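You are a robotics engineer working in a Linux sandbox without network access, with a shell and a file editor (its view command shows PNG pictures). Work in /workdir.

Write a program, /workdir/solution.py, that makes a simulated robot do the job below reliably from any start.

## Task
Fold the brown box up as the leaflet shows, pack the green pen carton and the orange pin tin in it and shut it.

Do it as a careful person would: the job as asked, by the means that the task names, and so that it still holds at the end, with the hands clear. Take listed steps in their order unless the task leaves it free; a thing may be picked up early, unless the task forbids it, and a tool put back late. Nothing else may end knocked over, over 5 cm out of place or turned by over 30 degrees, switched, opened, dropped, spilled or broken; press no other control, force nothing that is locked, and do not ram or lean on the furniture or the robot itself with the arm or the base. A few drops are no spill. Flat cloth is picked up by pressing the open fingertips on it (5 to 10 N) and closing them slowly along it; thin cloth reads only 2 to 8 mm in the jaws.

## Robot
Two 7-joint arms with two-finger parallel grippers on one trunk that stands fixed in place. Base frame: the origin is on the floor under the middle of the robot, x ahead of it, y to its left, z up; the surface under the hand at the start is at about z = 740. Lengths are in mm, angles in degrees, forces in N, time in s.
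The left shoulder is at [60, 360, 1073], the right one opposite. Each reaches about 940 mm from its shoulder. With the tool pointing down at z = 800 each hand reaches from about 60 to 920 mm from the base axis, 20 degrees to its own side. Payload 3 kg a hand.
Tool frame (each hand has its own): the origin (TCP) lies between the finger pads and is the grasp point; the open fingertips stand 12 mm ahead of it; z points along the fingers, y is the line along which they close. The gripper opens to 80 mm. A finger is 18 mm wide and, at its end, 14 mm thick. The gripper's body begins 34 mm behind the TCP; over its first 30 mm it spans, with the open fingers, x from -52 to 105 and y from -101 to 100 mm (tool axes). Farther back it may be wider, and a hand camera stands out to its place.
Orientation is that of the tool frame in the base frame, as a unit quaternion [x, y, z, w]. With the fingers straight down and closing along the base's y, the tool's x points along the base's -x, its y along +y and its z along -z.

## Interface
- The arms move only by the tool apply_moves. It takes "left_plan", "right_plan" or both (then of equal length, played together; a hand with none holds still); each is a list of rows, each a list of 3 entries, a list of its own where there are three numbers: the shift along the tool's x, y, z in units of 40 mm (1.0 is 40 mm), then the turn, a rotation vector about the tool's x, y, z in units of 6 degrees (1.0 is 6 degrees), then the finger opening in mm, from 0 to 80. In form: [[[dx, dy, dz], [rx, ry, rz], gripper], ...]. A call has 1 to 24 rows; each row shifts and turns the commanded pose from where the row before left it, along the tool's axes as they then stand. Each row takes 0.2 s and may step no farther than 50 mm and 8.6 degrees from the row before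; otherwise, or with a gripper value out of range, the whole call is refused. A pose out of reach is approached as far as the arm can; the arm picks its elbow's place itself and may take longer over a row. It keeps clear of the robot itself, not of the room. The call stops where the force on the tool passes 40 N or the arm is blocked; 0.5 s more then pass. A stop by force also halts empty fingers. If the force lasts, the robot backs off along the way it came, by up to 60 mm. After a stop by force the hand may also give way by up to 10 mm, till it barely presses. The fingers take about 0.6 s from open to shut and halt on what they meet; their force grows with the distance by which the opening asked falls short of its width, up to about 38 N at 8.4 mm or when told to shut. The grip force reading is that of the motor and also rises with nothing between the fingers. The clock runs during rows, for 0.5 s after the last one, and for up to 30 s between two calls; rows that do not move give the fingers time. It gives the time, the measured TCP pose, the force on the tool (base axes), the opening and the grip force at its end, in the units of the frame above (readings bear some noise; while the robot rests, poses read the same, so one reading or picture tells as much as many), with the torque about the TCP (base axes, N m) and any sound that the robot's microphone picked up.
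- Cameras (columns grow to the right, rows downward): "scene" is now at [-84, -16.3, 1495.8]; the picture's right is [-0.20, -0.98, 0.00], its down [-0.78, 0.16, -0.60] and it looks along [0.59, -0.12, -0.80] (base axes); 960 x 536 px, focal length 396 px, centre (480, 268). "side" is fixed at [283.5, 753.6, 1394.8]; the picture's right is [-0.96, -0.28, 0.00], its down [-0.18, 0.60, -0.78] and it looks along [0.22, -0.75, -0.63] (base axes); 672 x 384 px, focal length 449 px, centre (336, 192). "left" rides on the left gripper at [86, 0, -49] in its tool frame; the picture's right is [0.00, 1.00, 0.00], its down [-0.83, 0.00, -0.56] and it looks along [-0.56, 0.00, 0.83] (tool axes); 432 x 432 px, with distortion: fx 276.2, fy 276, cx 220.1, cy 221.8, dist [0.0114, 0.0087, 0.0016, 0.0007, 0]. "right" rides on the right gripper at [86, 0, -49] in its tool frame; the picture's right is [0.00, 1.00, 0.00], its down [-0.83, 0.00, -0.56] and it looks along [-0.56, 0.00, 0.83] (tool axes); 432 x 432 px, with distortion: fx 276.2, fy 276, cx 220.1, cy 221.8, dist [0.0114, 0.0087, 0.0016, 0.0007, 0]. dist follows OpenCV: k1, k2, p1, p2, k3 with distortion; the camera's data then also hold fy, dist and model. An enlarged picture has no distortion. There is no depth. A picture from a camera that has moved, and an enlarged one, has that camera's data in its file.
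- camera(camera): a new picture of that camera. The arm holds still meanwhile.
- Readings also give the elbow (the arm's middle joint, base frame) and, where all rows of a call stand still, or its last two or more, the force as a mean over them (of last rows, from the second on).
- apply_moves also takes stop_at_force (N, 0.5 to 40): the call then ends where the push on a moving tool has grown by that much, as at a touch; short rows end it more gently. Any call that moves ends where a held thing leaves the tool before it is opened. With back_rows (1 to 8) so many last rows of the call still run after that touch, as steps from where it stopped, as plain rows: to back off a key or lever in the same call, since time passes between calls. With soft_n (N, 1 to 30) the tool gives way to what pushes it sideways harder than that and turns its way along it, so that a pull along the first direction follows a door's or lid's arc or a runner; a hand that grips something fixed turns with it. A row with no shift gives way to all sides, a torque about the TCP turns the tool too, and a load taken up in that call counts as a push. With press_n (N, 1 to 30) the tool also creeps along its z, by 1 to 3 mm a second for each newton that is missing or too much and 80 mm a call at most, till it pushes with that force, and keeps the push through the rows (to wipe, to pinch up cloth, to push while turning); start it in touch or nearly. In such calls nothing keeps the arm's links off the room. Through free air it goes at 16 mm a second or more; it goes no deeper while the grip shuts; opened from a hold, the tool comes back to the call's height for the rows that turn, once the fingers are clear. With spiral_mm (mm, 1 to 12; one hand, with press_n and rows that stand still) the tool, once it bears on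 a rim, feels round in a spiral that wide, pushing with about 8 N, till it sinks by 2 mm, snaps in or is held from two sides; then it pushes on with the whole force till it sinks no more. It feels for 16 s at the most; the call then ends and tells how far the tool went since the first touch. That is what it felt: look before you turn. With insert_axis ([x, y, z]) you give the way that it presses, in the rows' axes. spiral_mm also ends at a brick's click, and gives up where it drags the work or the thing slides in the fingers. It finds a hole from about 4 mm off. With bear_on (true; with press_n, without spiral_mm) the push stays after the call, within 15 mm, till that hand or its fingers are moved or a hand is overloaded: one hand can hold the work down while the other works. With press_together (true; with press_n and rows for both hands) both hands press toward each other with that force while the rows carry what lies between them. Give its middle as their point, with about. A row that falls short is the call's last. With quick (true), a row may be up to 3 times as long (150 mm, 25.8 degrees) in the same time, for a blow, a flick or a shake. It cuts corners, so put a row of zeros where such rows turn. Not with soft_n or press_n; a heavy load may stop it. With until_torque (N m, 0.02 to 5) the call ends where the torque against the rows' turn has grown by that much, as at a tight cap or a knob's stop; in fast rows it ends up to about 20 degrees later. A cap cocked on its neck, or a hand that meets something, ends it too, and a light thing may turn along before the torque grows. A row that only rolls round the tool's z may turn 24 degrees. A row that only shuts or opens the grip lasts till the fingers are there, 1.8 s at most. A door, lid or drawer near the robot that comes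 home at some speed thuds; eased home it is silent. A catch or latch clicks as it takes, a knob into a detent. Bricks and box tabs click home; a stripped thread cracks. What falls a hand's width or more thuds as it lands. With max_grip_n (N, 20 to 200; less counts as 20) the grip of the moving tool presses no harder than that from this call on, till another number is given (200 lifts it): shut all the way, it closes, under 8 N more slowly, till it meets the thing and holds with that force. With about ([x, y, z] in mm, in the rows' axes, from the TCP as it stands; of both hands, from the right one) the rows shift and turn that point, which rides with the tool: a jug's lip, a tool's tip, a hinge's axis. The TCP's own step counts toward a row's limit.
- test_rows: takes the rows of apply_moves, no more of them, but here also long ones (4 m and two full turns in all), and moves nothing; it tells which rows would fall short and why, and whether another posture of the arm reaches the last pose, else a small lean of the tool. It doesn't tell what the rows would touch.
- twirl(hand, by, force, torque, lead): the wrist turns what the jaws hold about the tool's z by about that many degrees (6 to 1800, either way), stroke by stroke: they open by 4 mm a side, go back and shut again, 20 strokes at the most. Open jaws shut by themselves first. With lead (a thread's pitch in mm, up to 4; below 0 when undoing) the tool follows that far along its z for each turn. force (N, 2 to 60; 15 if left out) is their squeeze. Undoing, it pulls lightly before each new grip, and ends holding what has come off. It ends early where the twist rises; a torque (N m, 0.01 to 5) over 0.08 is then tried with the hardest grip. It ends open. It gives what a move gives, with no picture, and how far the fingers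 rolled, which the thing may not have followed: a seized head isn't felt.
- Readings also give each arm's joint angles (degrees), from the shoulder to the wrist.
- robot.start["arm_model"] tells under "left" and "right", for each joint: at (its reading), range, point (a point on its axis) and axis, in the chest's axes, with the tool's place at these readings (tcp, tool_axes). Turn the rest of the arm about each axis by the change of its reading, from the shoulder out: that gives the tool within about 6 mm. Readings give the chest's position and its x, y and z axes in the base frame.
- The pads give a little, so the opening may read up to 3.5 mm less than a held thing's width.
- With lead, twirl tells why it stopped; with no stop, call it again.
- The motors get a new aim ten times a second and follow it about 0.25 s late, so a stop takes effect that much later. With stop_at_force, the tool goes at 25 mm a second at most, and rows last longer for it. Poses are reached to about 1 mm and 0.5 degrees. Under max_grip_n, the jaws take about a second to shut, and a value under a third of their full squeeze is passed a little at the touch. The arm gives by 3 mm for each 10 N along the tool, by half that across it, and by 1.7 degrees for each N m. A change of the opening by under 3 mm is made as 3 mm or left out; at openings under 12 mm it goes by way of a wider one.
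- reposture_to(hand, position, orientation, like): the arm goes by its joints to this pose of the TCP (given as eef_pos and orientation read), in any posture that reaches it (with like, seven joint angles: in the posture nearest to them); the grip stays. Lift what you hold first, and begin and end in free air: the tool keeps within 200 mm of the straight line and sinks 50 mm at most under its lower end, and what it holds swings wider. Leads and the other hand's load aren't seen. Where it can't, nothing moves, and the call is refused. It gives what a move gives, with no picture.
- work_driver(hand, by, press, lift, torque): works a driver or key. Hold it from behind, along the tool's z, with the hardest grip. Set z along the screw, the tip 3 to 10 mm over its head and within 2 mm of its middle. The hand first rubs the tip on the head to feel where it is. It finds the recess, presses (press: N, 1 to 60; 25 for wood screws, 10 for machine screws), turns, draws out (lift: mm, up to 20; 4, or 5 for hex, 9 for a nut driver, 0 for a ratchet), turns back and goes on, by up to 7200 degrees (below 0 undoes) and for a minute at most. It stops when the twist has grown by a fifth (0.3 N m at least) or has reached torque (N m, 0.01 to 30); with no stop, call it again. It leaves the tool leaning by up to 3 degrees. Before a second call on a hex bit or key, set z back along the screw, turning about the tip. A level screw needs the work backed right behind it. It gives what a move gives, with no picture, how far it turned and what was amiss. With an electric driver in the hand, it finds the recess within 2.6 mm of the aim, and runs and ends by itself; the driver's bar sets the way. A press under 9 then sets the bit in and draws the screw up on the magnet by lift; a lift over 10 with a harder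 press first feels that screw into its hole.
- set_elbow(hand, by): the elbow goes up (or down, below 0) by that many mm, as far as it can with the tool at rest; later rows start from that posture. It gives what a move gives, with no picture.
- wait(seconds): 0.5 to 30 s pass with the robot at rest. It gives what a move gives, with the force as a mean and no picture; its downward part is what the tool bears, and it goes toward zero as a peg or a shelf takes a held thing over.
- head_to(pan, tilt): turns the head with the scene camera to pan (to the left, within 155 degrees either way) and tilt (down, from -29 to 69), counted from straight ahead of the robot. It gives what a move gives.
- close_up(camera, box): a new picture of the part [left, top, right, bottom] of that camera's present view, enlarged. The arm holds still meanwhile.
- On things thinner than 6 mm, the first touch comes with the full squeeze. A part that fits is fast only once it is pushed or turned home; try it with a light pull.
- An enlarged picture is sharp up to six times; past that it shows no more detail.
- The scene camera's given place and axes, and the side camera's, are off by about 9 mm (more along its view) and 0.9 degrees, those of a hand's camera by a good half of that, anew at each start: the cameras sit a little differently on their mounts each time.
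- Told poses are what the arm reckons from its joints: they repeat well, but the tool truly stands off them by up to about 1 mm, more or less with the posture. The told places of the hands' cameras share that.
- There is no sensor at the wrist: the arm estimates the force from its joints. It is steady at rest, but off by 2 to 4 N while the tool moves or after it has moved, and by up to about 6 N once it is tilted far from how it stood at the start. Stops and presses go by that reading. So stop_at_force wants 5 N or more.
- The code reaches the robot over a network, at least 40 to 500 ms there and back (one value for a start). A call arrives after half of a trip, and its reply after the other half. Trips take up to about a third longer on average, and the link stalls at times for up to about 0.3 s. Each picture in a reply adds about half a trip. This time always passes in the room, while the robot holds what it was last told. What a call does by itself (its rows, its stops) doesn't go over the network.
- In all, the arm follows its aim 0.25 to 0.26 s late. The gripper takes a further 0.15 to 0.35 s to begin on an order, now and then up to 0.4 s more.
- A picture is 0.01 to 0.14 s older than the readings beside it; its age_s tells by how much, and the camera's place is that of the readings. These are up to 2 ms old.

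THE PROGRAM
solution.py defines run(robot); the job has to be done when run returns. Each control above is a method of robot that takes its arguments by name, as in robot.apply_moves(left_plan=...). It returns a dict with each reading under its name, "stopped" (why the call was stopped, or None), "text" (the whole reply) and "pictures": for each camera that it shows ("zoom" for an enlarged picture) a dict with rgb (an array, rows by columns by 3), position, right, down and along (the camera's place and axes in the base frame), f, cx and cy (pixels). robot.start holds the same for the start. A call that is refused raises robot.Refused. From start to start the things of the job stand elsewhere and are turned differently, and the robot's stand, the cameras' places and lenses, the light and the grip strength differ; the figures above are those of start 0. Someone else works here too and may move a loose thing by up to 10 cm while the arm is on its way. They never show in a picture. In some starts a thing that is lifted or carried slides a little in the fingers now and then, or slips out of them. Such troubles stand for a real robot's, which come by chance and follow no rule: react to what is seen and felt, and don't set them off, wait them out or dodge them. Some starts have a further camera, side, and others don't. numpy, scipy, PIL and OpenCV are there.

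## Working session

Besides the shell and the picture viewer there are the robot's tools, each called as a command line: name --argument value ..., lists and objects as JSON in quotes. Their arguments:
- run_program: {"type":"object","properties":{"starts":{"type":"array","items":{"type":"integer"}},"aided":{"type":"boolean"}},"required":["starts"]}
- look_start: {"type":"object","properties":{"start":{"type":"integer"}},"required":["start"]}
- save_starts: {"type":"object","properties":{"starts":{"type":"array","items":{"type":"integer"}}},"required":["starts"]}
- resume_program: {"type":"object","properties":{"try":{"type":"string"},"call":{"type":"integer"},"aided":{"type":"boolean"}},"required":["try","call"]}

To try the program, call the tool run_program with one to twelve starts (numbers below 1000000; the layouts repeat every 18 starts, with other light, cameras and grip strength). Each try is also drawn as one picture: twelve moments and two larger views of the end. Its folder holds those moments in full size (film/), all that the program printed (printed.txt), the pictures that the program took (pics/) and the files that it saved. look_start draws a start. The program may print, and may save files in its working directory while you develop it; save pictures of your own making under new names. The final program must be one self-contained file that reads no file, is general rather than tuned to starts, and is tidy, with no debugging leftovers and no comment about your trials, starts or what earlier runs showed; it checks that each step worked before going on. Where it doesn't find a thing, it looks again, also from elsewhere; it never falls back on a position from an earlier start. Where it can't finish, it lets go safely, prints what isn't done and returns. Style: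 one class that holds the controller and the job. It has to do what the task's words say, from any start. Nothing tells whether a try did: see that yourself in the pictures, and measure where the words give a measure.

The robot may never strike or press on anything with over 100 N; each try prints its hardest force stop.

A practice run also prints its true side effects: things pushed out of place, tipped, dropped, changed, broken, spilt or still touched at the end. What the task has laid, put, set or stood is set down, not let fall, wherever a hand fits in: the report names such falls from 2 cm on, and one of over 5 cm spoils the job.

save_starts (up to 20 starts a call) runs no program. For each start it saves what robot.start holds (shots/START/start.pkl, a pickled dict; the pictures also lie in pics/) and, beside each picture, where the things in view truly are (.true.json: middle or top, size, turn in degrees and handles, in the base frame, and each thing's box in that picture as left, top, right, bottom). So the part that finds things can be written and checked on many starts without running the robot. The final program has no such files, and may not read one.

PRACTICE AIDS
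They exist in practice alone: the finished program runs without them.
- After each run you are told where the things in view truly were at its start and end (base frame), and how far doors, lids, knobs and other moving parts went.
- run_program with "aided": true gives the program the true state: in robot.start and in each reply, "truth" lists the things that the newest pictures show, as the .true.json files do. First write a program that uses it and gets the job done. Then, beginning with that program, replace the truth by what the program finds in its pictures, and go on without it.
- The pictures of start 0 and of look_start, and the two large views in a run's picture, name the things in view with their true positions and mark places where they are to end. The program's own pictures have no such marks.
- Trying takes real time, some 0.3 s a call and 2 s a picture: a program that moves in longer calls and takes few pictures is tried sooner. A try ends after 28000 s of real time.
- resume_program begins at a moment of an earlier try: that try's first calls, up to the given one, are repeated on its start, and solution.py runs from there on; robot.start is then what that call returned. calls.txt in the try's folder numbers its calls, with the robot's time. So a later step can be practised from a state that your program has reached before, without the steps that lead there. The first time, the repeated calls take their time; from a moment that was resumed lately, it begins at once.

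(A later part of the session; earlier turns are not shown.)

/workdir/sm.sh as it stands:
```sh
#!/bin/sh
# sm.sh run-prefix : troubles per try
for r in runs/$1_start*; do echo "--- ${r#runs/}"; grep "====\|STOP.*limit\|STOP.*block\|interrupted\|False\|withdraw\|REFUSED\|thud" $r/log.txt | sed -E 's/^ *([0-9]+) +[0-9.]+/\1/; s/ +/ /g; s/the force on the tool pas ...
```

run_program --starts '[400,436,5006,452,454,470,453,455,456,457,458,459]' --aided true

```text
start 400: the program ran to its end; ended at 867 s after 443 calls; force stops 0; side effects: none; picture: runs/081_start400/film.png
truly, at the start (base frame, mm): brown box middle [413.0, 92.0, 742.0], turned -17.0 degrees; green pen carton middle [379.0, -244.0, 749.0], turned -30.0 degrees; brown box inside top [413.0, 93.0, 743.0], turned -17.0 degrees; orange pin tin middle [516.0, -177.0, 749.0], turned -36.0 degrees; brown box right lid wing middle [578.0, 269.0, 742.0], turned to -0.0 degrees (shut 90.0, open 0.0); box leaflet middle [720.0, 52.0, 873.0], turned -93.0 degrees; brown box right back ear middle [558.0, 161.0, 742.0], turned to -0.0 degrees (shut 90.0, open 0.0); brown box lid middle [474.0, 296.0, 742.0], turned to 0.1 degrees (shut 90.0, open 0.0); brown box back wall middle [444.0, 196.0, 742.0], turned to -0.1 degrees (shut 90.0, open 0.0); brown box lid flap middle [502.0, 391.0, 741.0], turned to -0.0 degrees (shut 90.0, open 0.0); brown box right side middle [527.0, 58.0, 742.0], turned to -0.0 degrees (shut 90.0, open 0.0); brown box left lid wing middle [371.0, 330.0, 742.0], turned to -0.0 degrees (shut 90.0, open 0.0); brown box left back ear middle [329.0, 229.0, 742.0], turned to -0.0 degrees (shut 90.0, open 0.0); brown box right front ear middle [496.0, -45.0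, 742.0], turned to 0.0 degrees (shut 90.0, open 0.0); brown box inner wall middle [364.0, -72.0, 742.0], turned to 0.0 degrees (shut 90.0, open 0.0); brown box wall top middle [373.0, -43.0, 742.0], turned to -0.0 degrees (shut 90.0, open 0.0)
truly, at the end (base frame, mm): brown box middle [409.0, -201.0, 741.0], turned 0.0 degrees; green pen carton middle [409.0, -219.0, 752.0], turned -1.0 degrees; brown box inside top [409.0, -199.0, 743.0], turned 0.0 degrees; orange pin tin middle [410.0, -165.0, 752.0], turned 54.0 degrees; thumb nut middle [530.0, 600.0, 747.0], turned 90.0 degrees; brown box wall top middle [408.0, -279.0, 796.0], turned to 91.2 degrees (shut 90.0, open 0.0); die spring middle [610.0, 600.0, 752.0], turned 90.0 degrees; brown box front wall middle [408.0, -283.0, 769.0], turned to 89.5 degrees (shut 90.0, open 0.0); brown box inner wall middle [408.0, -275.0, 769.0], turned to 88.0 degrees (shut 90.0, open 0.0); brown box left front ear middle [347.0, -279.0, 768.0], turned to 89.6 degrees (shut 90.0, open 0.0); brown box lid flap middle [408.0, -271.0, 769.0], turned to 86.0 degrees (shut 90.0, open 0.0); brown box right front ear middle [470.0, -279.0, 769.0], turned to 89.6 degrees (shut 90.0, open 0.0); brown box lid middle [409.0, -194.0, 794.0], turned to 93.8 degrees (shut 90.0, open 0.0); press bar middle [710.0, 600.0, 760.0], turned -94.0 degrees
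truly, parts that move: brown box right lid wing turns from 90 (shut) to 0 (open) degrees: -0 at the start, -0 to 162.4 on the way, 94.7 at the end; brown box right back ear turns from 90 (shut) to 0 (open) degrees: -0 at the start, -39.8 to 164.6 on the way, 89.5 at the end; brown box lid turns from 90 (shut) to 0 (open) degrees: 0.1 at the start, -0.5 to 93.8 on the way, 93.8 at the end; brown box back wall turns from 90 (shut) to 0 (open) degrees: -0.1 at the start, -0.6 to 90.6 on the way, 87.8 at the end; brown box lid flap turns from 90 (shut) to 0 (open) degrees: -0 at the start, -0 to 107.2 on the way, 86 at the end; brown box right side turns from 90 (shut) to 0 (open) degrees: -0 at the start, -0 to 149.8 on the way, 90.2 at the end; brown box left lid wing turns from 90 (shut) to 0 (open) degrees: -0 at the start, -0 to 164.4 on the way, 95.8 at the end; brown box left back ear turns from 90 (shut) to 0 (open) degrees: -0 at the start, -44 to 160.1 on the way, 89.5 at the end
The box is folded, packed and shut.
calls 443 t 866.7

start 436: the program ran to its end; ended at 913 s after 441 calls; force stops 0; side effects: none; picture: runs/081_start436/film.png
truly, at the start (base frame, mm): brown box middle [413.0, 91.0, 742.0], turned -17.0 degrees; green pen carton middle [379.0, -244.0, 749.0], turned -30.0 degrees; brown box inside top [414.0, 93.0, 743.0], turned -17.0 degrees; orange pin tin middle [515.0, -177.0, 749.0], turned -36.0 degrees; brown box right lid wing middle [578.0, 268.0, 742.0], turned to -0.0 degrees (shut 90.0, open 0.0); brown box right back ear middle [558.0, 161.0, 742.0], turned to -0.0 degrees (shut 90.0, open 0.0); brown box lid middle [474.0, 296.0, 742.0], turned to 0.1 degrees (shut 90.0, open 0.0); brown box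 back wall middle [444.0, 196.0, 742.0], turned to -0.1 degrees (shut 90.0, open 0.0); box leaflet middle [720.0, 52.0, 873.0], turned -93.0 degrees; brown box right side middle [527.0, 57.0, 742.0], turned to -0.0 degrees (shut 90.0, open 0.0); brown box lid flap middle [502.0, 391.0, 741.0], turned to -0.0 degrees (shut 90.0, open 0.0); brown box left lid wing middle [371.0, 330.0, 742.0], turned to -0.0 degrees (shut 90.0, open 0.0); brown box left back ear middle [330.0, 228.0, 742.0], turned to -0.0 degrees (shut 90.0, open 0.0); brown box right front ear middle [496.0, -46.0, 742.0], turned to 0.0 degrees (shut 90.0, open 0.0); brown box inner wall middle [364.0, -72.0, 742.0], turned to 0.0 degrees (shut 90.0, open 0.0); brown box wall top middle [373.0, -43.0, 742.0], turned to -0.0 degrees (shut 90.0, open 0.0)
truly, at the end (base frame, mm): brown box middle [411.0, -199.0, 741.0], turned 0.0 degrees; green pen carton middle [412.0, -218.0, 752.0], turned 0.0 degrees; brown box inside top [411.0, -198.0, 743.0], turned 0.0 degrees; orange pin tin middle [410.0, -162.0, 752.0], turned 55.0 degrees; thumb nut middle [530.0, 600.0, 747.0], turned 90.0 degrees; brown box wall top middle [411.0, -278.0, 796.0], turned to 91.2 degrees (shut 90.0, open 0.0); die spring middle [610.0, 600.0, 752.0], turned 90.0 degrees; brown box front wall middle [411.0, -281.0, 769.0], turned to 89.5 degrees (shut 90.0, open 0.0); brown box inner wall middle [411.0, -274.0, 769.0], turned to 88.0 degrees (shut 90.0, open 0.0); brown box left front ear middle [349.0, -278.0, 768.0], turned to 89.6 degrees (shut 90.0, open 0.0); brown box lid flap middle [411.0, -270.0, 767.0], turned to 85.2 degrees (shut 90.0, open 0.0); brown box right front ear middle [473.0, -278.0, 768.0], turned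 to 89.6 degrees (shut 90.0, open 0.0); brown box lid middle [411.0, -192.0, 793.0], turned to 94.6 degrees (shut 90.0, open 0.0); press bar middle [710.0, 600.0, 760.0], turned -94.0 degrees
truly, parts that move: brown box right lid wing turns from 90 (shut) to 0 (open) degrees: -0 at the start, -0 to 161.9 on the way, 94.6 at the end; brown box right back ear turns from 90 (shut) to 0 (open) degrees: -0 at the start, -48.7 to 163.8 on the way, 89.5 at the end; brown box lid turns from 90 (shut) to 0 (open) degrees: 0.1 at the start, -0.6 to 94.6 on the way, 94.6 at the end; brown box back wall turns from 90 (shut) to 0 (open) degrees: -0.1 at the start, -0.5 to 90.6 on the way, 87.9 at the end; brown box right side turns from 90 (shut) to 0 (open) degrees: -0 at the start, -0 to 152.1 on the way, 91.1 at the end; brown box lid flap turns from 90 (shut) to 0 (open) degrees: -0 at the start, -0.1 to 110.9 on the way, 85.2 at the end; brown box left lid wing turns from 90 (shut) to 0 (open) degrees: -0 at the start, -0 to 164.3 on the way, 95.5 at the end; brown box left back ear turns from 90 (shut) to 0 (open) degrees: -0 at the start, -43.3 to 161.5 on the way, 89.5 at the end
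The box is folded, packed and shut.
calls 441 t 913.1

start 5006: the program ran to its end; ended at 852 s after 430 calls; force stops 0; side effects: none; picture: runs/081_start5006/film.png
truly, at the start (base frame, mm): brown box middle [463.0, 215.0, 741.0], turned -18.0 degrees; green pen carton middle [331.0, -44.0, 749.0], turned -58.0 degrees; brown box inside top [464.0, 217.0, 743.0], turned -18.0 degrees; orange pin tin middle [500.0, -65.0, 749.0], turned -158.0 degrees; brown box lid middle [530.0, 418.0, 741.0], turned to 0.0 degrees (shut 90.0, open 0.0); brown box back wall middle [497.0, 319.0, 741.0], turned to -0.0 degrees (shut 90.0, open 0.0); brown box right lid wing middle [634.0, 387.0, 741.0], turned to 0.0 degrees (shut 90.0, open 0.0); brown box right back ear middle [610.0, 280.0, 741.0], turned to 0.0 degrees (shut 90.0, open 0.0); brown box left lid wing middle [428.0, 455.0, 741.0], turned to 0.0 degrees (shut 90.0, open 0.0); brown box left back ear middle [384.0, 354.0, 741.0], turned to 0.0 degrees (shut 90.0, open 0.0); brown box lid flap middle [561.0, 512.0, 741.0], turned to 0.0 degrees (shut 90.0, open 0.0); brown box right side middle [576.0, 178.0, 741.0], turned to 0.0 degrees (shut 90.0, open 0.0); brown box right front ear middle [542.0, 76.0, 741.0], turned to -0.0 degrees (shut 90.0, open 0.0); brown box left side middle [350.0, 252.0, 741.0], turned to 0.0 degrees (shut 90.0, open 0.0); box leaflet middle [776.0, 148.0, 873.0], turned -79.0 degrees; brown box inner wall middle [410.0, 53.0, 741.0], turned to -0.0 degrees (shut 90.0, open 0.0)
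truly, at the end (base frame, mm): brown box middle [389.0, -9.0, 741.0], turned 1.0 degrees; green pen carton middle [390.0, -25.0, 752.0], turned -179.0 degrees; brown box inside top [389.0, -7.0, 743.0], turned 1.0 degrees; orange pin tin middle [390.0, 29.0, 752.0], turned -128.0 degrees; thumb nut middle [530.0, 750.0, 747.0], turned 90.0 degrees; die spring middle [610.0, 750.0, 752.0], turned 90.0 degrees
truly, parts that move: brown box lid turns from 90 (shut) to 0 (open) degrees: 0 at the start, -0.5 to 93.3 on the way, 93.3 at the end; brown box back wall turns from 90 (shut) to 0 (open) degrees: -0 at the start, -0.3 to 90.6 on the way, 87.8 at the end; brown box right lid wing turns from 90 (shut) to 0 (open) degrees: 0 at the start, 0 to 161.3 on the way, 93.8 at the end; brown box right back ear turns from 90 (shut) to 0 (open) degrees: 0 at the start, -37.6 to 163.1 on the way, 89.5 at the end; brown box left lid wing turns from 90 (shut) to 0 (open) degrees: 0 at the start, 0 to 163.9 on the way, 95.5 at the end; brown box left back ear turns from 90 (shut) to 0 (open) degrees: 0 at the start, -28.6 to 160.7 on the way, 89.5 at the end; brown box lid flap turns from 90 (shut) to 0 (open) degrees: 0 at the start, 0 to 107.5 on the way, 86.5 at the end; brown box right side turns from 90 (shut) to 0 (open) degrees: 0 at the start, 0 to 149.3 on the way, 90.9 at the end
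The box is folded, packed and shut.
calls 430 t 851.5

start 452: the program ran to its end; ended at 757 s after 375 calls; force stops 0; side effects: none; picture: runs/081_start452/film.png
truly, at the start (base frame, mm): brown box middle [463.0, 215.0, 741.0], turned -18.0 degrees; green pen carton middle [331.0, -43.0, 749.0], turned -58.0 degrees; brown box inside top [463.0, 217.0, 743.0], turned -18.0 degrees; orange pin tin middle [500.0, -65.0, 749.0], turned -158.0 degrees; brown box back wall middle [497.0, 319.0, 741.0], turned to -0.0 degrees (shut 90.0, open 0.0); brown box lid middle [530.0, 418.0, 741.0], turned to 0.0 degrees (shut 90.0, open 0.0); brown box right back ear middle [610.0, 280.0, 741.0], turned to 0.0 degrees (shut 90.0, open 0.0); brown box right lid wing middle [633.0, 387.0, 741.0], turned to 0.0 degrees (shut 90.0, open 0.0); brown box left back ear middle [383.0, 355.0, 741.0], turned to 0.0 degrees (shut 90.0, open 0.0); brown box left lid wing middle [428.0, 455.0, 741.0], turned to 0.0 degrees (shut 90.0, open 0.0); brown box right side middle [576.0, 178.0, 741.0], turned to 0.0 degrees (shut 90.0, open 0.0); brown box left side middle [350.0, 252.0, 741.0], turned to 0.0 degrees (shut 90.0, open 0.0); brown box lid flap middle [561.0, 512.0, 741.0], turned to 0.0 degrees (shut 90.0, open 0.0); brown box inner wall middle [410.0, 53.0, 741.0], turned to -0.0 degrees (shut 90.0, open 0.0); brown box wall top middle [419.0, 82.0, 741.0], turned to -0.0 degrees (shut 90.0, open 0.0); brown box front wall middle [429.0, 111.0, 741.0], turned to -0.0 degrees (shut 90.0, open 0.0)
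truly, at the end (base frame, mm): brown box middle [433.0, 23.0, 742.0], turned -15.0 degrees; green pen carton middle [732.0, -107.0, 749.0], turned -150.0 degrees; brown box inside top [434.0, 25.0, 743.0], turned -15.0 degrees; orange pin tin middle [804.0, -134.0, 749.0], turned -99.0 degrees; thumb nut middle [530.0, 750.0, 747.0], turned 90.0 degrees; brown box lid flap middle [513.0, 326.0, 742.0], turned to 0.0 degrees (shut 90.0, open 0.0); brown box left lid wing middle [384.0, 260.0, 742.0], turned to 0.2 degrees (shut 90.0, open 0.0); die spring middle [610.0, 750.0, 752.0], turned 90.0 degrees
truly, parts that move: brown box back wall turns from 90 (shut) to 0 (open) degrees: -0 at the start, -0.3 to 1 on the way, -0.1 at the end; brown box lid turns from 90 (shut) to 0 (open) degrees: 0 at the start, 0 to 0.2 on the way, 0.1 at the end; brown box right back ear turns from 90 (shut) to 0 (open) degrees: 0 at the start, -32.7 to 164.3 on the way, 98.5 at the end; brown box right lid wing turns from 90 (shut) to 0 (open) degrees: 0 at the start, 0 to 1.4 on the way, 0.8 at the end; brown box left back ear turns from 90 (shut) to 0 (open) degrees: 0 at the start, -36 to 163.3 on the way, 95.8 at the end; brown box left lid wing turns from 90 (shut) to 0 (open) degrees: 0 at the start, 0 to 0.3 on the way, 0.2 at the end; brown box right side turns from 90 (shut) to 0 (open) degrees: 0 at the start, 0 to 148.1 on the way, 91 at the end; brown box left side turns from 90 (shut) to 0 (open) degrees: 0 at the start, 0 to 148.9 on the way, 91.3 at the end
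Stopped: folding the back ears in failed. Not done: folding the back ears in; folding the lid's flap; folding the lid's left wing; folding the lid's right wing; folding the back wall up; packing the green pen carton; packing the orange pin tin; shutting the lid.
calls 375 t 756.9

start 454: the program ran to its end; ended at 965 s after 441 calls; force stops 0; side effects: none; picture: runs/081_start454/film.png
truly, at the start (base frame, mm): brown box middle [413.0, 92.0, 742.0], turned -17.0 degrees; green pen carton middle [379.0, -244.0, 749.0], turned -30.0 degrees; brown box inside top [413.0, 93.0, 743.0], turned -17.0 degrees; orange pin tin middle [516.0, -177.0, 749.0], turned -36.0 degrees; box leaflet middle [720.0, 52.0, 873.0], turned -93.0 degrees; brown box right back ear middle [558.0, 161.0, 742.0], turned to -0.0 degrees (shut 90.0, open 0.0); brown box back wall middle [444.0, 196.0, 742.0], turned to -0.1 degrees (shut 90.0, open 0.0); brown box right lid wing middle [578.0, 269.0, 742.0], turned to -0.0 degrees (shut 90.0, open 0.0); brown box right side middle [527.0, 58.0, 742.0], turned to -0.0 degrees (shut 90.0, open 0.0); brown box lid middle [474.0, 296.0, 742.0], turned to 0.1 degrees (shut 90.0, open 0.0); brown box right front ear middle [496.0, -45.0, 742.0], turned to 0.0 degrees (shut 90.0, open 0.0); brown box inner wall middle [364.0, -72.0, 742.0], turned to 0.0 degrees (shut 90.0, open 0.0); brown box left back ear middle [329.0, 229.0, 742.0], turned to -0.0 degrees (shut 90.0, open 0.0); brown box wall top middle [373.0, -43.0, 742.0], turned to -0.0 degrees (shut 90.0, open 0.0); brown box lid flap middle [502.0, 391.0, 741.0], turned to -0.0 degrees (shut 90.0, open 0.0); brown box left lid wing middle [371.0, 330.0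, 742.0], turned to -0.0 degrees (shut 90.0, open 0.0)
truly, at the end (base frame, mm): brown box middle [410.0, -200.0, 741.0], turned 0.0 degrees; green pen carton middle [411.0, -217.0, 752.0], turned 0.0 degrees; brown box inside top [410.0, -198.0, 743.0], turned 0.0 degrees; orange pin tin middle [411.0, -162.0, 752.0], turned 69.0 degrees; thumb nut middle [530.0, 600.0, 747.0], turned 90.0 degrees; brown box wall top middle [410.0, -278.0, 797.0], turned to 83.5 degrees (shut 90.0, open 0.0); die spring middle [610.0, 600.0, 752.0], turned 90.0 degrees; brown box front wall middle [410.0, -282.0, 769.0], turned to 89.5 degrees (shut 90.0, open 0.0); brown box inner wall middle [410.0, -275.0, 770.0], turned to 95.7 degrees (shut 90.0, open 0.0); brown box left front ear middle [348.0, -278.0, 769.0], turned to 89.6 degrees (shut 90.0, open 0.0); brown box lid flap middle [410.0, -270.0, 769.0], turned to 86.1 degrees (shut 90.0, open 0.0); brown box right front ear middle [471.0, -279.0, 768.0], turned to 89.6 degrees (shut 90.0, open 0.0); brown box lid middle [410.0, -193.0, 794.0], turned to 93.7 degrees (shut 90.0, open 0.0); press bar middle [710.0, 600.0, 760.0], turned -94.0 degrees
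truly, parts that move: brown box right back ear turns from 90 (shut) to 0 (open) degrees: -0 at the start, -40.2 to 161 on the way, 89.5 at the end; brown box back wall turns from 90 (shut) to 0 (open) degrees: -0.1 at the start, -1.1 to 90.6 on the way, 87.8 at the end; brown box right lid wing turns from 90 (shut) to 0 (open) degrees: -0 at the start, -0 to 160.9 on the way, 94.2 at the end; brown box right side turns from 90 (shut) to 0 (open) degrees: -0 at the start, -0 to 149.9 on the way, 91.1 at the end; brown box lid turns from 90 (shut) to 0 (open) degrees: 0.1 at the start, -0.5 to 93.7 on the way, 93.7 at the end; brown box right front ear turns from 90 (shut) to 0 (open) degrees: 0 at the start, -40.2 to 154.2 on the way, 89.6 at the end; brown box inner wall turns from 90 (shut) to 0 (open) degrees: 0 at the start, 0 to 131.5 on the way, 95.7 at the end; brown box left back ear turns from 90 (shut) to 0 (open) degrees: -0 at the start, -47.1 to 161.9 on the way, 89.5 at the end
The box is folded, packed and shut.
calls 441 t 965.2

start 470: the program ran to its end; ended at 701 s after 348 calls; force stops 2, the hardest at 40 N; side effects: none; picture: runs/081_start470/film.png
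truly, at the start (base frame, mm): brown box middle [463.0, 215.0, 741.0], turned -18.0 degrees; green pen carton middle [331.0, -43.0, 749.0], turned -58.0 degrees; brown box inside top [463.0, 217.0, 743.0], turned -18.0 degrees; orange pin tin middle [500.0, -65.0, 749.0], turned -158.0 degrees; brown box inner wall middle [410.0, 53.0, 741.0], turned to -0.0 degrees (shut 90.0, open 0.0); brown box right front ear middle [542.0, 76.0, 741.0], turned to -0.0 degrees (shut 90.0, open 0.0); brown box lid middle [530.0, 418.0, 741.0], turned to 0.0 degrees (shut 90.0, open 0.0); brown box wall top middle [419.0, 82.0, 741.0], turned to -0.0 degrees (shut 90.0, open 0.0); brown box back wall middle [497.0, 319.0, 741.0], turned to -0.0 degrees (shut 90.0, open 0.0); brown box left lid wing middle [428.0, 455.0, 741.0], turned to 0.0 degrees (shut 90.0, open 0.0); brown box front wall middle [429.0, 111.0, 741.0], turned to -0.0 degrees (shut 90.0, open 0.0); brown box lid flap middle [561.0, 512.0, 741.0], turned to 0.0 degrees (shut 90.0, open 0.0); brown box right lid wing middle [633.0, 387.0, 741.0], turned to 0.0 degrees (shut 90.0, open 0.0); brown box left back ear middle [383.0, 355.0, 741.0], turned to 0.0 degrees (shut 90.0, open 0.0); brown box right back ear middle [610.0, 280.0, 741.0], turned to 0.0 degrees (shut 90.0, open 0.0); brown box right side middle [576.0, 178.0, 741.0], turned to 0.0 degrees (shut 90.0, open 0.0)
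truly, at the end (base frame, mm): brown box middle [435.0, 54.0, 741.0], turned -12.0 degrees; green pen carton middle [684.0, -83.0, 749.0], turned -120.0 degrees; brown box inside top [436.0, 56.0, 743.0], turned -12.0 degrees; orange pin tin middle [768.0, -133.0, 749.0], turned -158.0 degrees; brown box lid flap middle [502.0, 359.0, 742.0], turned to 0.0 degrees (shut 90.0, open 0.0); thumb nut middle [530.0, 750.0, 747.0], turned 90.0 degrees; brown box left lid wing middle [375.0, 289.0, 742.0], turned to 0.2 degrees (shut 90.0, open 0.0); die spring middle [610.0, 750.0, 752.0], turned 90.0 degrees; brown box lid middle [481.0, 262.0, 741.0], turned to 0.0 degrees (shut 90.0, open 0.0)
truly, parts that move: brown box inner wall turns from 90 (shut) to 0 (open) degrees: -0 at the start, -0 to 154.6 on the way, 75.4 at the end; brown box right front ear turns from 90 (shut) to 0 (open) degrees: -0 at the start, -29 to 155.8 on the way, 90.1 at the end; brown box lid turns from 90 (shut) to 0 (open) degrees: 0 at the start, 0 to 0 on the way, 0 at the end; brown box wall top turns from 90 (shut) to 0 (open) degrees: -0 at the start, -0.1 to 25.7 on the way, 8.4 at the end; brown box back wall turns from 90 (shut) to 0 (open) degrees: -0 at the start, -0 to 1.6 on the way, -0 at the end; brown box left lid wing turns from 90 (shut) to 0 (open) degrees: 0 at the start, 0 to 0.3 on the way, 0.2 at the end; brown box front wall turns from 90 (shut) to 0 (open) degrees: -0 at the start, -0.2 to 40.2 on the way, 6.7 at the end; brown box lid flap turns from 90 (shut) to 0 (open) degrees: 0 at the start, 0 to 0 on the way, 0 at the end
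Stopped: rolling the front wall over them failed. Not done: rolling the front wall over them; folding the back ears in; folding the lid's flap; folding the lid's left wing; folding the lid's right wing; folding the back wall up; packing the green pen carton; packing the orange pin tin; shutting the lid.
calls 348 t 701.3

start 453: the program ran to its end; ended at 965 s after 444 calls; force stops 0; side effects: none; picture: runs/081_start453/film.png
truly, at the start (base frame, mm): brown box middle [418.0, 165.0, 742.0], turned 2.0 degrees; green pen carton middle [498.0, -8.0, 752.0], turned -163.0 degrees; brown box inside top [418.0, 167.0, 743.0], turned 2.0 degrees; orange pin tin middle [511.0, -100.0, 749.0], turned 87.0 degrees; brown box back wall middle [414.0, 274.0, 741.0], turned to 0.0 degrees (shut 90.0, open 0.0); brown box lid middle [411.0, 378.0, 741.0], turned to 0.0 degrees (shut 90.0, open 0.0); brown box right back ear middle [533.0, 276.0, 741.0], turned to 0.0 degrees (shut 90.0, open 0.0); brown box right lid wing middle [519.0, 385.0, 741.0], turned to 0.0 degrees (shut 90.0, open 0.0); brown box left lid wing middle [303.0, 378.0, 741.0], turned to 0.0 degrees (shut 90.0, open 0.0); brown box left back ear middle [296.0, 268.0, 741.0], turned to 0.0 degrees (shut 90.0, open 0.0); brown box lid flap middle [407.0, 477.0, 741.0], turned to 0.0 degrees (shut 90.0, open 0.0); brown box right side middle [537.0, 169.0, 742.0], turned to 0.0 degrees (shut 90.0, open 0.0); brown box right front ear middle [541.0, 61.0, 741.0], turned to -0.0 degrees (shut 90.0, open 0.0); brown box inner wall middle [424.0, -6.0, 741.0], turned to 0.0 degrees (shut 90.0, open 0.0); brown box left side middle [299.0, 161.0, 742.0], turned to -0.0 degrees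 (shut 90.0, open 0.0); brown box wall top middle [423.0, 25.0, 741.0], turned to -0.0 degrees (shut 90.0, open 0.0)
truly, at the end (base frame, mm): brown box middle [469.0, 89.0, 741.0], turned 3.0 degrees; green pen carton middle [473.0, 72.0, 752.0], turned -177.0 degrees; brown box inside top [469.0, 91.0, 743.0], turned 3.0 degrees; orange pin tin middle [468.0, 126.0, 752.0], turned 61.0 degrees; thumb nut middle [580.0, 800.0, 747.0], turned 90.0 degrees
truly, parts that move: brown box back wall turns from 90 (shut) to 0 (open) degrees: 0 at the start, -1.4 to 90.6 on the way, 87.8 at the end; brown box lid turns from 90 (shut) to 0 (open) degrees: 0 at the start, -0.5 to 93.2 on the way, 93.2 at the end; brown box right back ear turns from 90 (shut) to 0 (open) degrees: 0 at the start, -27.9 to 162.9 on the way, 89.5 at the end; brown box right lid wing turns from 90 (shut) to 0 (open) degrees: 0 at the start, 0 to 162.9 on the way, 95.4 at the end; brown box left lid wing turns from 90 (shut) to 0 (open) degrees: 0 at the start, 0 to 161.9 on the way, 94.8 at the end; brown box left back ear turns from 90 (shut) to 0 (open) degrees: 0 at the start, -49.9 to 160.3 on the way, 89.5 at the end; brown box lid flap turns from 90 (shut) to 0 (open) degrees: 0 at the start, 0 to 107.5 on the way, 86.6 at the end; brown box right side turns from 90 (shut) to 0 (open) degrees: 0 at the start, 0 to 147 on the way, 91 at the end
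The box is folded, packed and shut.
calls 444 t 965.2

start 455: the program ran to its end; ended at 965 s after 406 calls; force stops 0; side effects: none; picture: runs/081_start455/film.png
truly, at the start (base frame, mm): brown box middle [493.0, 136.0, 742.0], turned 8.0 degrees; green pen carton middle [496.0, -169.0, 749.0], turned 150.0 degrees; brown box inside top [493.0, 138.0, 743.0], turned 8.0 degrees; orange pin tin middle [679.0, -115.0, 749.0], turned -70.0 degrees; brown box right lid wing middle [568.0, 366.0, 742.0], turned to -0.0 degrees (shut 90.0, open 0.0); brown box lid middle [462.0, 347.0, 742.0], turned to 0.1 degrees (shut 90.0, open 0.0); brown box right back ear middle [595.0, 260.0, 742.0], turned to -0.0 degrees (shut 90.0, open 0.0); brown box back wall middle [477.0, 244.0, 742.0], turned to -0.1 degrees (shut 90.0, open 0.0); brown box lid flap middle [447.0, 445.0, 741.0], turned to -0.0 degrees (shut 90.0, open 0.0); brown box left lid wing middle [354.0, 335.0, 742.0], turned to -0.0 degrees (shut 90.0, open 0.0); brown box right side middle [611.0, 154.0, 742.0], turned to -0.0 degrees (shut 90.0, open 0.0); brown box left back ear middle [359.0, 225.0, 742.0], turned to -0.0 degrees (shut 90.0, open 0.0); brown box left side middle [375.0, 119.0, 742.0], turned to -0.0 degrees (shut 90.0, open 0.0); box leaflet middle [835.0, 166.0, 873.0], turned -87.0 degrees; brown box right front ear middle [626.0, 47.0, 742.0], turned to 0.0 degrees (shut 90.0, open 0.0); brown box front wall middle [509.0, 28.0, 742.0], turned to 0.0 degrees (shut 90.0, open 0.0)
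truly, at the end (base frame, mm): brown box middle [500.0, -97.0, 741.0], turned 6.0 degrees; green pen carton middle [503.0, -114.0, 752.0], turned -174.0 degrees; brown box inside top [500.0, -96.0, 743.0], turned 6.0 degrees; orange pin tin middle [496.0, -61.0, 752.0], turned 11.0 degrees; thumb nut middle [630.0, 700.0, 747.0], turned 90.0 degrees
truly, parts that move: brown box right lid wing turns from 90 (shut) to 0 (open) degrees: -0 at the start, -0 to 164.4 on the way, 96.6 at the end; brown box lid turns from 90 (shut) to 0 (open) degrees: 0.1 at the start, -0.6 to 94.5 on the way, 94.5 at the end; brown box right back ear turns from 90 (shut) to 0 (open) degrees: -0 at the start, -39.5 to 159.8 on the way, 89.5 at the end; brown box back wall turns from 90 (shut) to 0 (open) degrees: -0.1 at the start, -0.5 to 90.6 on the way, 87.9 at the end; brown box lid flap turns from 90 (shut) to 0 (open) degrees: -0 at the start, -0 to 107.5 on the way, 85.4 at the end; brown box left lid wing turns from 90 (shut) to 0 (open) degrees: -0 at the start, -0 to 164.1 on the way, 96.3 at the end; brown box right side turns from 90 (shut) to 0 (open) degrees: -0 at the start, -0 to 149.7 on the way, 89.9 at the end; brown box left back ear turns from 90 (shut) to 0 (open) degrees: -0 at the start, -33.2 to 160.6 on the way, 89.7 at the end
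The box is folded, packed and shut.
calls 406 t 964.6

start 456: the program ran to its end; ended at 871 s after 424 calls; force stops 0; side effects: none; picture: runs/081_start456/film.png
truly, at the start (base frame, mm): brown box middle [535.0, 147.0, 741.0], turned 23.0 degrees; green pen carton middle [533.0, -15.0, 752.0], turned -170.0 degrees; brown box inside top [534.0, 149.0, 743.0], turned 23.0 degrees; orange pin tin middle [704.0, 22.0, 751.0], turned -156.0 degrees; brown box inner wall middle [602.0, -9.0, 741.0], turned to 0.0 degrees (shut 90.0, open 0.0); brown box back wall middle [492.0, 248.0, 741.0], turned to 0.0 degrees (shut 90.0, open 0.0); brown box wall top middle [590.0, 19.0, 741.0], turned to 0.0 degrees (shut 90.0, open 0.0); brown box left back ear middle [383.0, 199.0, 741.0], turned to 0.0 degrees (shut 90.0, open 0.0); brown box lid middle [450.0, 343.0, 741.0], turned to 0.0 degrees (shut 90.0, open 0.0); brown box left lid wing middle [350.0, 304.0, 741.0], turned to 0.0 degrees (shut 90.0, open 0.0); brown box front wall middle [578.0, 47.0, 741.0], turned to -0.0 degrees (shut 90.0, open 0.0); brown box left side middle [425.0, 100.0, 742.0], turned to 0.0 degrees (shut 90.0, open 0.0); brown box right back ear middle [602.0, 293.0, 741.0], turned to 0.0 degrees (shut 90.0, open 0.0); brown box right front ear middle [687.0, 96.0, 741.0], turned to -0.0 degrees (shut 90.0, open 0.0); brown box right lid wing middle [548.0, 389.0, 741.0], turned to 0.0 degrees (shut 90.0, open 0.0); brown box lid flap middle [411.0, 435.0, 741.0], turned to 0.0 degrees (shut 90.0, open 0.0)
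truly, at the end (base frame, mm): brown box middle [588.0, 9.0, 741.0], turned 18.0 degrees; green pen carton middle [831.0, -78.0, 749.0], turned -147.0 degrees; brown box inside top [587.0, 11.0, 743.0], turned 18.0 degrees; orange pin tin middle [671.0, -94.0, 749.0], turned 129.0 degrees; brown box lid flap middle [505.0, 267.0, 853.0], turned to 60.7 degrees (shut 90.0, open 0.0); brown box left lid wing middle [447.0, 169.0, 817.0], turned to 94.8 degrees (shut 90.0, open 0.0); brown box lid middle [527.0, 201.0, 796.0], turned to 3.9 degrees (shut 90.0, open 0.0)
truly, parts that move: brown box inner wall turns from 90 (shut) to 0 (open) degrees: 0 at the start, 0 to 130.6 on the way, 97 at the end; brown box back wall turns from 90 (shut) to 0 (open) degrees: 0 at the start, -0.2 to 90.5 on the way, 22.3 at the end; brown box wall top turns from 90 (shut) to 0 (open) degrees: 0 at the start, 0 to 88.1 on the way, 82.2 at the end; brown box left back ear turns from 90 (shut) to 0 (open) degrees: 0 at the start, -30.9 to 160.5 on the way, 93 at the end; brown box lid turns from 90 (shut) to 0 (open) degrees: 0 at the start, -0.7 to 18.3 on the way, 3.9 at the end; brown box left lid wing turns from 90 (shut) to 0 (open) degrees: 0 at the start, 0 to 161.1 on the way, 94.8 at the end; brown box front wall turns from 90 (shut) to 0 (open) degrees: -0 at the start, -0 to 90.5 on the way, 89.5 at the end; brown box left side turns from 90 (shut) to 0 (open) degrees: 0 at the start, -0.1 to 147.7 on the way, 90.1 at the end
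Stopped: packing the green pen carton failed. Not done: packing the green pen carton; packing the orange pin tin; shutting the lid.
calls 424 t 870.4

start 457: the program ran to its end; ended at 628 s after 298 calls; force stops 1, the hardest at 40 N; side effects: none; picture: runs/081_start457/film.png
truly, at the start (base frame, mm): brown box middle [574.0, 239.0, 742.0], turned 0.0 degrees; green pen carton middle [522.0, -152.0, 749.0], turned -51.0 degrees; brown box inside top [574.0, 241.0, 743.0], turned 0.0 degrees; orange pin tin middle [551.0, -39.0, 749.0], turned 173.0 degrees; brown box back wall middle [574.0, 348.0, 742.0], turned to -0.1 degrees (shut 90.0, open 0.0); brown box left side middle [455.0, 239.0, 742.0], turned to -0.0 degrees (shut 90.0, open 0.0); brown box right side middle [693.0, 239.0, 742.0], turned to -0.0 degrees (shut 90.0, open 0.0); brown box left back ear middle [455.0, 347.0, 742.0], turned to -0.0 degrees (shut 90.0, open 0.0); brown box right back ear middle [693.0, 346.0, 742.0], turned to -0.0 degrees (shut 90.0, open 0.0); brown box front wall middle [574.0, 130.0, 742.0], turned to 0.0 degrees (shut 90.0, open 0.0); brown box wall top middle [574.0, 99.0, 742.0], turned to -0.0 degrees (shut 90.0, open 0.0); brown box lid middle [574.0, 452.0, 742.0], turned to 0.1 degrees (shut 90.0, open 0.0); brown box left front ear middle [455.0, 131.0, 742.0], turned to 0.0 degrees (shut 90.0, open 0.0); brown box right front ear middle [693.0, 131.0, 742.0], turned to 0.0 degrees (shut 90.0, open 0.0); brown box inner wall middle [574.0, 68.0, 742.0], turned to 0.0 degrees (shut 90.0, open 0.0); brown box left lid wing middle [466.0, 456.0, 742.0], turned to -0.0 degrees (shut 90.0, open 0.0)
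truly, at the end (base frame, mm): brown box middle [542.0, 15.0, 742.0], turned 0.0 degrees; green pen carton middle [768.0, -118.0, 749.0], turned -105.0 degrees; brown box inside top [542.0, 17.0, 743.0], turned 0.0 degrees; orange pin tin middle [815.0, -179.0, 749.0], turned 98.0 degrees; brown box lid flap middle [541.0, 327.0, 742.0], turned to 0.2 degrees (shut 90.0, open 0.0); brown box left lid wing middle [433.0, 231.0, 742.0], turned to 0.5 degrees (shut 90.0, open 0.0); thumb nut middle [680.0, 700.0, 747.0], turned 90.0 degrees
truly, parts that move: brown box back wall turns from 90 (shut) to 0 (open) degrees: -0.1 at the start, -0.4 to 4.1 on the way, -0 at the end; brown box left side turns from 90 (shut) to 0 (open) degrees: -0 at the start, -0.1 to 150.1 on the way, 87.1 at the end; brown box right side turns from 90 (shut) to 0 (open) degrees: -0 at the start, -0 to 146.7 on the way, 85.2 at the end; brown box left back ear turns from 90 (shut) to 0 (open) degrees: -0 at the start, -41.1 to 0.1 on the way, -18.3 at the end; brown box right back ear turns from 90 (shut) to 0 (open) degrees: -0 at the start, -27.9 to 0.1 on the way, -11.6 at the end; brown box front wall turns from 90 (shut) to 0 (open) degrees: 0 at the start, 0 to 35.3 on the way, 14.7 at the end; brown box wall top turns from 90 (shut) to 0 (open) degrees: -0 at the start, -0 to 19 on the way, 6.8 at the end; brown box lid turns from 90 (shut) to 0 (open) degrees: 0.1 at the start, 0 to 0.2 on the way, 0 at the end
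Stopped: rolling the front wall over them failed. Not done: rolling the front wall over them; folding the back ears in; folding the lid's flap; folding the lid's left wing; folding the lid's right wing; folding the back wall up; packing the green pen carton; packing the orange pin tin; shutting the lid.
calls 298 t 627.6

start 458: the program ran to its end; ended at 936 s after 459 calls; force stops 1, the hardest at 40 N; side effects: none; picture: runs/081_start458/film.png
truly, at the start (base frame, mm): brown box middle [538.0, 124.0, 742.0], turned -23.0 degrees; green pen carton middle [481.0, -225.0, 749.0], turned 102.0 degrees; brown box inside top [539.0, 125.0, 743.0], turned -23.0 degrees; orange pin tin middle [741.0, -204.0, 749.0], turned 16.0 degrees; brown box lid middle [621.0, 320.0, 742.0], turned to 0.1 degrees (shut 90.0, open 0.0); brown box back wall middle [581.0, 224.0, 742.0], turned to -0.1 degrees (shut 90.0, open 0.0); brown box right lid wing middle [722.0, 281.0, 742.0], turned to -0.0 degrees (shut 90.0, open 0.0); brown box right back ear middle [690.0, 176.0, 742.0], turned to -0.0 degrees (shut 90.0, open 0.0); box leaflet middle [847.0, 133.0, 873.0], turned -108.0 degrees; brown box lid flap middle [660.0, 412.0, 741.0], turned to -0.0 degrees (shut 90.0, open 0.0); brown box left lid wing middle [523.0, 365.0, 742.0], turned to -0.0 degrees (shut 90.0, open 0.0); brown box left back ear middle [470.0, 269.0, 742.0], turned to -0.0 degrees (shut 90.0, open 0.0); brown box right side middle [648.0, 77.0, 742.0], turned to -0.0 degrees (shut 90.0, open 0.0); brown box inner wall middle [471.0, -33.0, 742.0], turned to 0.0 degrees (shut 90.0, open 0.0); brown box wall top middle [483.0, -5.0, 742.0], turned to -0.0 degrees (shut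 90.0, open 0.0); brown box left side middle [428.0, 170.0, 742.0], turned to -0.0 degrees (shut 90.0, open 0.0)
truly, at the end (base frame, mm): brown box middle [491.0, -47.0, 741.0], turned 3.0 degrees; green pen carton middle [548.0, -62.0, 787.0], turned 3.0 degrees; brown box inside top [491.0, -45.0, 743.0], turned 3.0 degrees; orange pin tin middle [741.0, -204.0, 749.0], turned 16.0 degrees; brown box lid flap middle [477.0, 222.0, 855.0], turned to 62.4 degrees (shut 90.0, open 0.0); thumb nut middle [680.0, 600.0, 747.0], turned 90.0 degrees
truly, parts that move: brown box lid turns from 90 (shut) to 0 (open) degrees: 0.1 at the start, -0.4 to 18.1 on the way, 3.6 at the end; brown box back wall turns from 90 (shut) to 0 (open) degrees: -0.1 at the start, -0.3 to 90.6 on the way, 23.2 at the end; brown box right lid wing turns from 90 (shut) to 0 (open) degrees: -0 at the start, -0 to 160.5 on the way, 94.4 at the end; brown box right back ear turns from 90 (shut) to 0 (open) degrees: -0 at the start, -31.1 to 160.6 on the way, 93.5 at the end; brown box lid flap turns from 90 (shut) to 0 (open) degrees: -0 at the start, -0.1 to 108.3 on the way, 62.4 at the end; brown box left lid wing turns from 90 (shut) to 0 (open) degrees: -0 at the start, -0 to 161.6 on the way, 95 at the end; brown box left back ear turns from 90 (shut) to 0 (open) degrees: -0 at the start, -32.7 to 162.4 on the way, 94 at the end; brown box right side turns from 90 (shut) to 0 (open) degrees: -0 at the start, -0 to 147.8 on the way, 91.1 at the end
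Stopped: the green pen carton can't be found. Not done: packing the green pen carton; packing the orange pin tin; shutting the lid.
calls 459 t 935.2

start 459: the program ran to its end; ended at 902 s after 426 calls; force stops 0; side effects: none; picture: runs/081_start459/film.png
truly, at the start (base frame, mm): brown box middle [372.0, 118.0, 741.0], turned 0.0 degrees; green pen carton middle [333.0, -199.0, 749.0], turned -70.0 degrees; brown box inside top [372.0, 120.0, 743.0], turned 0.0 degrees; orange pin tin middle [494.0, -201.0, 749.0], turned 127.0 degrees; box leaflet middle [820.0, 38.0, 873.0], turned -81.0 degrees; brown box right back ear middle [491.0, 226.0, 741.0], turned to 0.0 degrees (shut 90.0, open 0.0); brown box right side middle [491.0, 119.0, 741.0], turned to 0.0 degrees (shut 90.0, open 0.0); brown box right lid wing middle [480.0, 335.0, 741.0], turned to 0.0 degrees (shut 90.0, open 0.0); brown box right front ear middle [491.0, 11.0, 741.0], turned to -0.0 degrees (shut 90.0, open 0.0); brown box back wall middle [372.0, 228.0, 741.0], turned to -0.0 degrees (shut 90.0, open 0.0); brown box lid middle [371.0, 332.0, 741.0], turned to 0.0 degrees (shut 90.0, open 0.0); brown box front wall middle [372.0, 9.0, 741.0], turned to -0.0 degrees (shut 90.0, open 0.0); brown box inner wall middle [372.0, -52.0, 741.0], turned to -0.0 degrees (shut 90.0, open 0.0)
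truly, at the end (base frame, mm): brown box middle [439.0, -153.0, 741.0], turned -1.0 degrees; green pen carton middle [441.0, -170.0, 752.0], turned 179.0 degrees; brown box inside top [439.0, -151.0, 743.0], turned -1.0 degrees; orange pin tin middle [441.0, -118.0, 752.0], turned 126.0 degrees; thumb nut middle [530.0, 650.0, 747.0], turned 90.0 degrees; die spring middle [610.0, 650.0, 752.0], turned 90.0 degrees; brown box wall top middle [438.0, -231.0, 797.0], turned to 85.5 degrees (shut 90.0, open 0.0); brown box front wall middle [438.0, -235.0, 769.0], turned to 89.5 degrees (shut 90.0, open 0.0); brown box left front ear middle [376.0, -230.0, 769.0], turned to 89.6 degrees (shut 90.0, open 0.0); brown box inner wall middle [438.0, -227.0, 770.0], turned to 93.7 degrees (shut 90.0, open 0.0); brown box lid flap middle [438.0, -223.0, 770.0], turned to 86.4 degrees (shut 90.0, open 0.0); brown box right front ear middle [500.0, -232.0, 768.0], turned to 89.6 degrees (shut 90.0, open 0.0); press bar middle [710.0, 650.0, 760.0], turned -94.0 degrees
truly, parts that move: brown box right back ear turns from 90 (shut) to 0 (open) degrees: 0 at the start, -37.2 to 160.2 on the way, 89.5 at the end; brown box right side turns from 90 (shut) to 0 (open) degrees: 0 at the start, 0 to 149.2 on the way, 91.1 at the end; brown box right lid wing turns from 90 (shut) to 0 (open) degrees: 0 at the start, 0 to 161.1 on the way, 94.3 at the end; brown box right front ear turns from 90 (shut) to 0 (open) degrees: -0 at the start, -37.2 to 157.3 on the way, 89.6 at the end; brown box back wall turns from 90 (shut) to 0 (open) degrees: -0 at the start, -0.2 to 90.6 on the way, 87.8 at the end; brown box lid turns from 90 (shut) to 0 (open) degrees: 0 at the start, -0.6 to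 93.5 on the way, 93.5 at the end; brown box front wall turns from 90 (shut) to 0 (open) degrees: -0 at the start, -0 to 90.5 on the way, 89.5 at the end; brown box inner wall turns from 90 (shut) to 0 (open) degrees: -0 at the start, -1.5 to 130.1 on the way, 93.7 at the end
The box is folded, packed and shut.
calls 426 t 901.9
```

```bash
cd /workdir; ./sm.sh 081; grep -h "elbow" runs/081_start45[267]/log.txt | sed -E 's/  +/ /g' | cut -c1-130 | head -20
```

```text
--- 081_start400
[0@0] [1@23] [2@25] [3@78] [4@115] [5@160] [6@217] [7@263] [8@287] [9@312] [10@337] [11@377] [12@395] [13@413] 
--- 081_start436
[0@0] [1@23] [2@25] [3@78] [4@114] [5@159] [6@214] [7@260] [8@285] [9@310] [10@335] [11@375] [12@393] [13@411] 
--- 081_start452
[0@0] [1@23] [2@25] [3@78] [4@115] [5@149] [6@202] 
   236 => False [6@236] 
   268 => False [6@268] 
   300 => False [6@300] 
   332 => False [6@332] 
   364 => False 
   364 > withdraw 
--- 081_start453
[0@0] [1@23] [2@25] [3@81] [4@118] [5@152] [6@224] [7@258] [8@282] [9@309] [10@347] [11@378] [12@396] [13@414] 
--- 081_start454
[0@0] [1@23] [2@25] [3@78] [4@115] [5@160] [6@215] [7@261] [8@285] [9@310] [10@335] [11@375] [12@393] [13@411] 
--- 081_start455
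[0@0] [1@23] [2@25] [3@65] [4@102] [5@136] [6@189] [7@223] [8@247] [9@283] [10@309] [11@340] [12@358] [13@376] 
--- 081_start456
[0@0] [1@23] [2@25] [3@79] [4@116] [5@150] [6@205] [7@239] [8@264] [9@300] [10@326] [11@357] 
   364 interrupted: the fingers met something 
   364 > withdraw [11@370] 
   379 interrupted: the right hand falls short 
   379 > withdraw [11@385] 
   392 interrupted: the right hand falls short 
   392 > withdraw [11@398] 
   405 interrupted: the right hand falls short 
   405 > withdraw [11@411] 
   418 interrupted: the right hand falls short 
   418 > withdraw 
   424 > withdraw 
--- 081_start457
[0@0] [1@23] [2@25] [3@87] [4@123] [5@157] 
   188 interrupted: the inner wall has caught on the ears 
   189 > withdraw [5@201] 
   211 > withdraw [5@222] 
   235 STOP row 11 (right hand): LIMIT at 40 N ( [[-0.0, 0.0, -0.0], [-2.0, -0.0, 2.0]] 
   238 interrupted: the inner wall has caught on the ears 
   239 > withdraw [5@251] 
   261 > withdraw [5@272] 
   285 interrupted: the inner wall has caught on the ears 
   286 > withdraw 
   298 > withdraw 
--- 081_start458
[0@0] [1@23] [2@25] [3@66] [4@104] [5@138] 
   198 STOP row 9 (right hand): LIMIT at 40 N 
   227 => False [5@227] [6@254] [7@288] [8@312] [9@342] [10@379] [11@410] 
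   459 > withdraw 
--- 081_start459
[0@0] [1@23] [2@25] [3@84] [4@120] [5@154] [6@209] [7@243] [8@267] [9@304] [10@329] [11@360] [12@378] [13@396] 
--- 081_start470
[0@0] [1@23] [2@25] [3@78] [4@115] [5@149] 
   179 STOP row 10 (right hand): LIMIT at 40 N ( [[1.0, 0.0, 1.0], [-0.0, 3.0, 2.0]] 
   195 STOP row 10 (left hand): LIMIT at 40 N 
   206 interrupted: the wall isn't in the fingers 
   207 > withdraw [5@219] 
   229 > withdraw [5@240] 
   263 interrupted: the wall isn't in the fingers 
   264 > withdraw [5@276] 
   299 interrupted: the wall isn't in the fingers 
   300 > withdraw [5@312] 
   335 interrupted: the wall isn't in the fingers 
   336 > withdraw 
   348 > withdraw 
--- 081_start5006
[0@0] [1@23] [2@25] [3@78] [4@114] [5@148] [6@201] [7@235] [8@259] [9@296] [10@333] [11@364] [12@382] [13@400] 
 60 115.4 elbow left [ 291. 523. 1236.] [ 264. 612. 1112.] tip [ 1.1 -0.5 0.1] F [-2. 1. 14.]
 96 196.3 elbow left [ 296. 416. 1291.] [ 311. 539. 1181.] tip [ 0.5 -0.2 -0.1] F [-2. 5. 18.]
 121 249.7 elbow left [ 300. 556. 1175.] [ 277. 603. 1057.] tip [0.5 0.2 0. ] F [-2. 3. 17.]
 155 314.4 elbow left [ 286. 594. 1097.] [ 262. 608. 1006.] tip [ 0.3 -0. -0. ] F [-1. 3. 18.]
 208 440.6 elbow right [ 301. -580. 1085.] [ 276. -596. 1005.] tip [0.2 0.3 0. ] F [-1. -1. 17.]
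 242 507.2 elbow right [ 298. -583. 1083.] [ 272. -598. 1002.] tip [ 0.1 -0.1 -0.1] F [-0. -0. 20.]
 274 569.2 elbow right [ 298. -584. 1082.] [ 271. -599. 1002.] tip [ 0.2 -0.1 -0.1] F [ 2. -0. 21.]
 306 626.9 elbow right [ 297. -584. 1082.] [ 272. -599. 1004.] tip [ 0.1 -0.1 -0.1] F [ 1. -2. 20.]
 338 686.9 elbow right [ 296. -585. 1083.] [ 270. -600. 1001.] tip [ 0.1 -0.2 -0.1] F [ 0. -1. 21.]
 60 107.2 elbow left [ 299. 511. 1236.] [ 276. 602. 1113.] tip [ 0.3 -0.5 0.4] F [ 2. 2. 16.]
 97 185.5 elbow left [ 293. 440. 1288.] [ 296. 560. 1177.] tip [ 0.6 -0.6 -0.1] F [ 4. 2. 18.]
 122 240.1 elbow left [ 276. 585. 1170.] [ 248. 626. 1053.] tip [ 0.4 -0.1 0.1] F [ 3. 2. 17.]
 156 305.1 elbow left [ 259. 618. 1092.] [ 235. 628. 1007.] tip [ 0.3 0.5 -0. ] F [ 2. 2. 17.]
 211 431.7 elbow right [ 339. -528. 1099.] [ 320. -548. 1012.] tip [ 0.1 -0.1 0. ] F [-4. -1. 15.]
 245 495.9 elbow right [ 372. -265. 1073.] [ 372. -282. 1014.] tip [ 0.1 -0. -0. ] F [-4. -4. 14.]
 279 571.2 elbow right [ 383. -310. 1074.] [ 380. -326. 1016.] tip [-0.1 -0.2 0. ] F [-0. -2. 14.]
 306 625.6 elbow right [ 382. -308. 1074.] [ 380. -323. 1018.] tip [ 0.1 -0.3 -0. ] F [-3. -2. 16.]
 60 110.6 elbow left [ 311. 521. 1208.] [ 281. 600. 1085.] tip [ 0.2 -0.3 0.1] F [-4. -0. 12.]
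 103 213.1 elbow left [ 351. 503. 1114.] [ 335. 527. 1013.] tip [ 0.5 -0.2 0. ] F [-1. 4. 16.]
 129 270.9 elbow left [ 339. 528. 1101.] [ 323. 545. 1014.] tip [0.9 0. 0.2] F [-4. 4. 13.]
```

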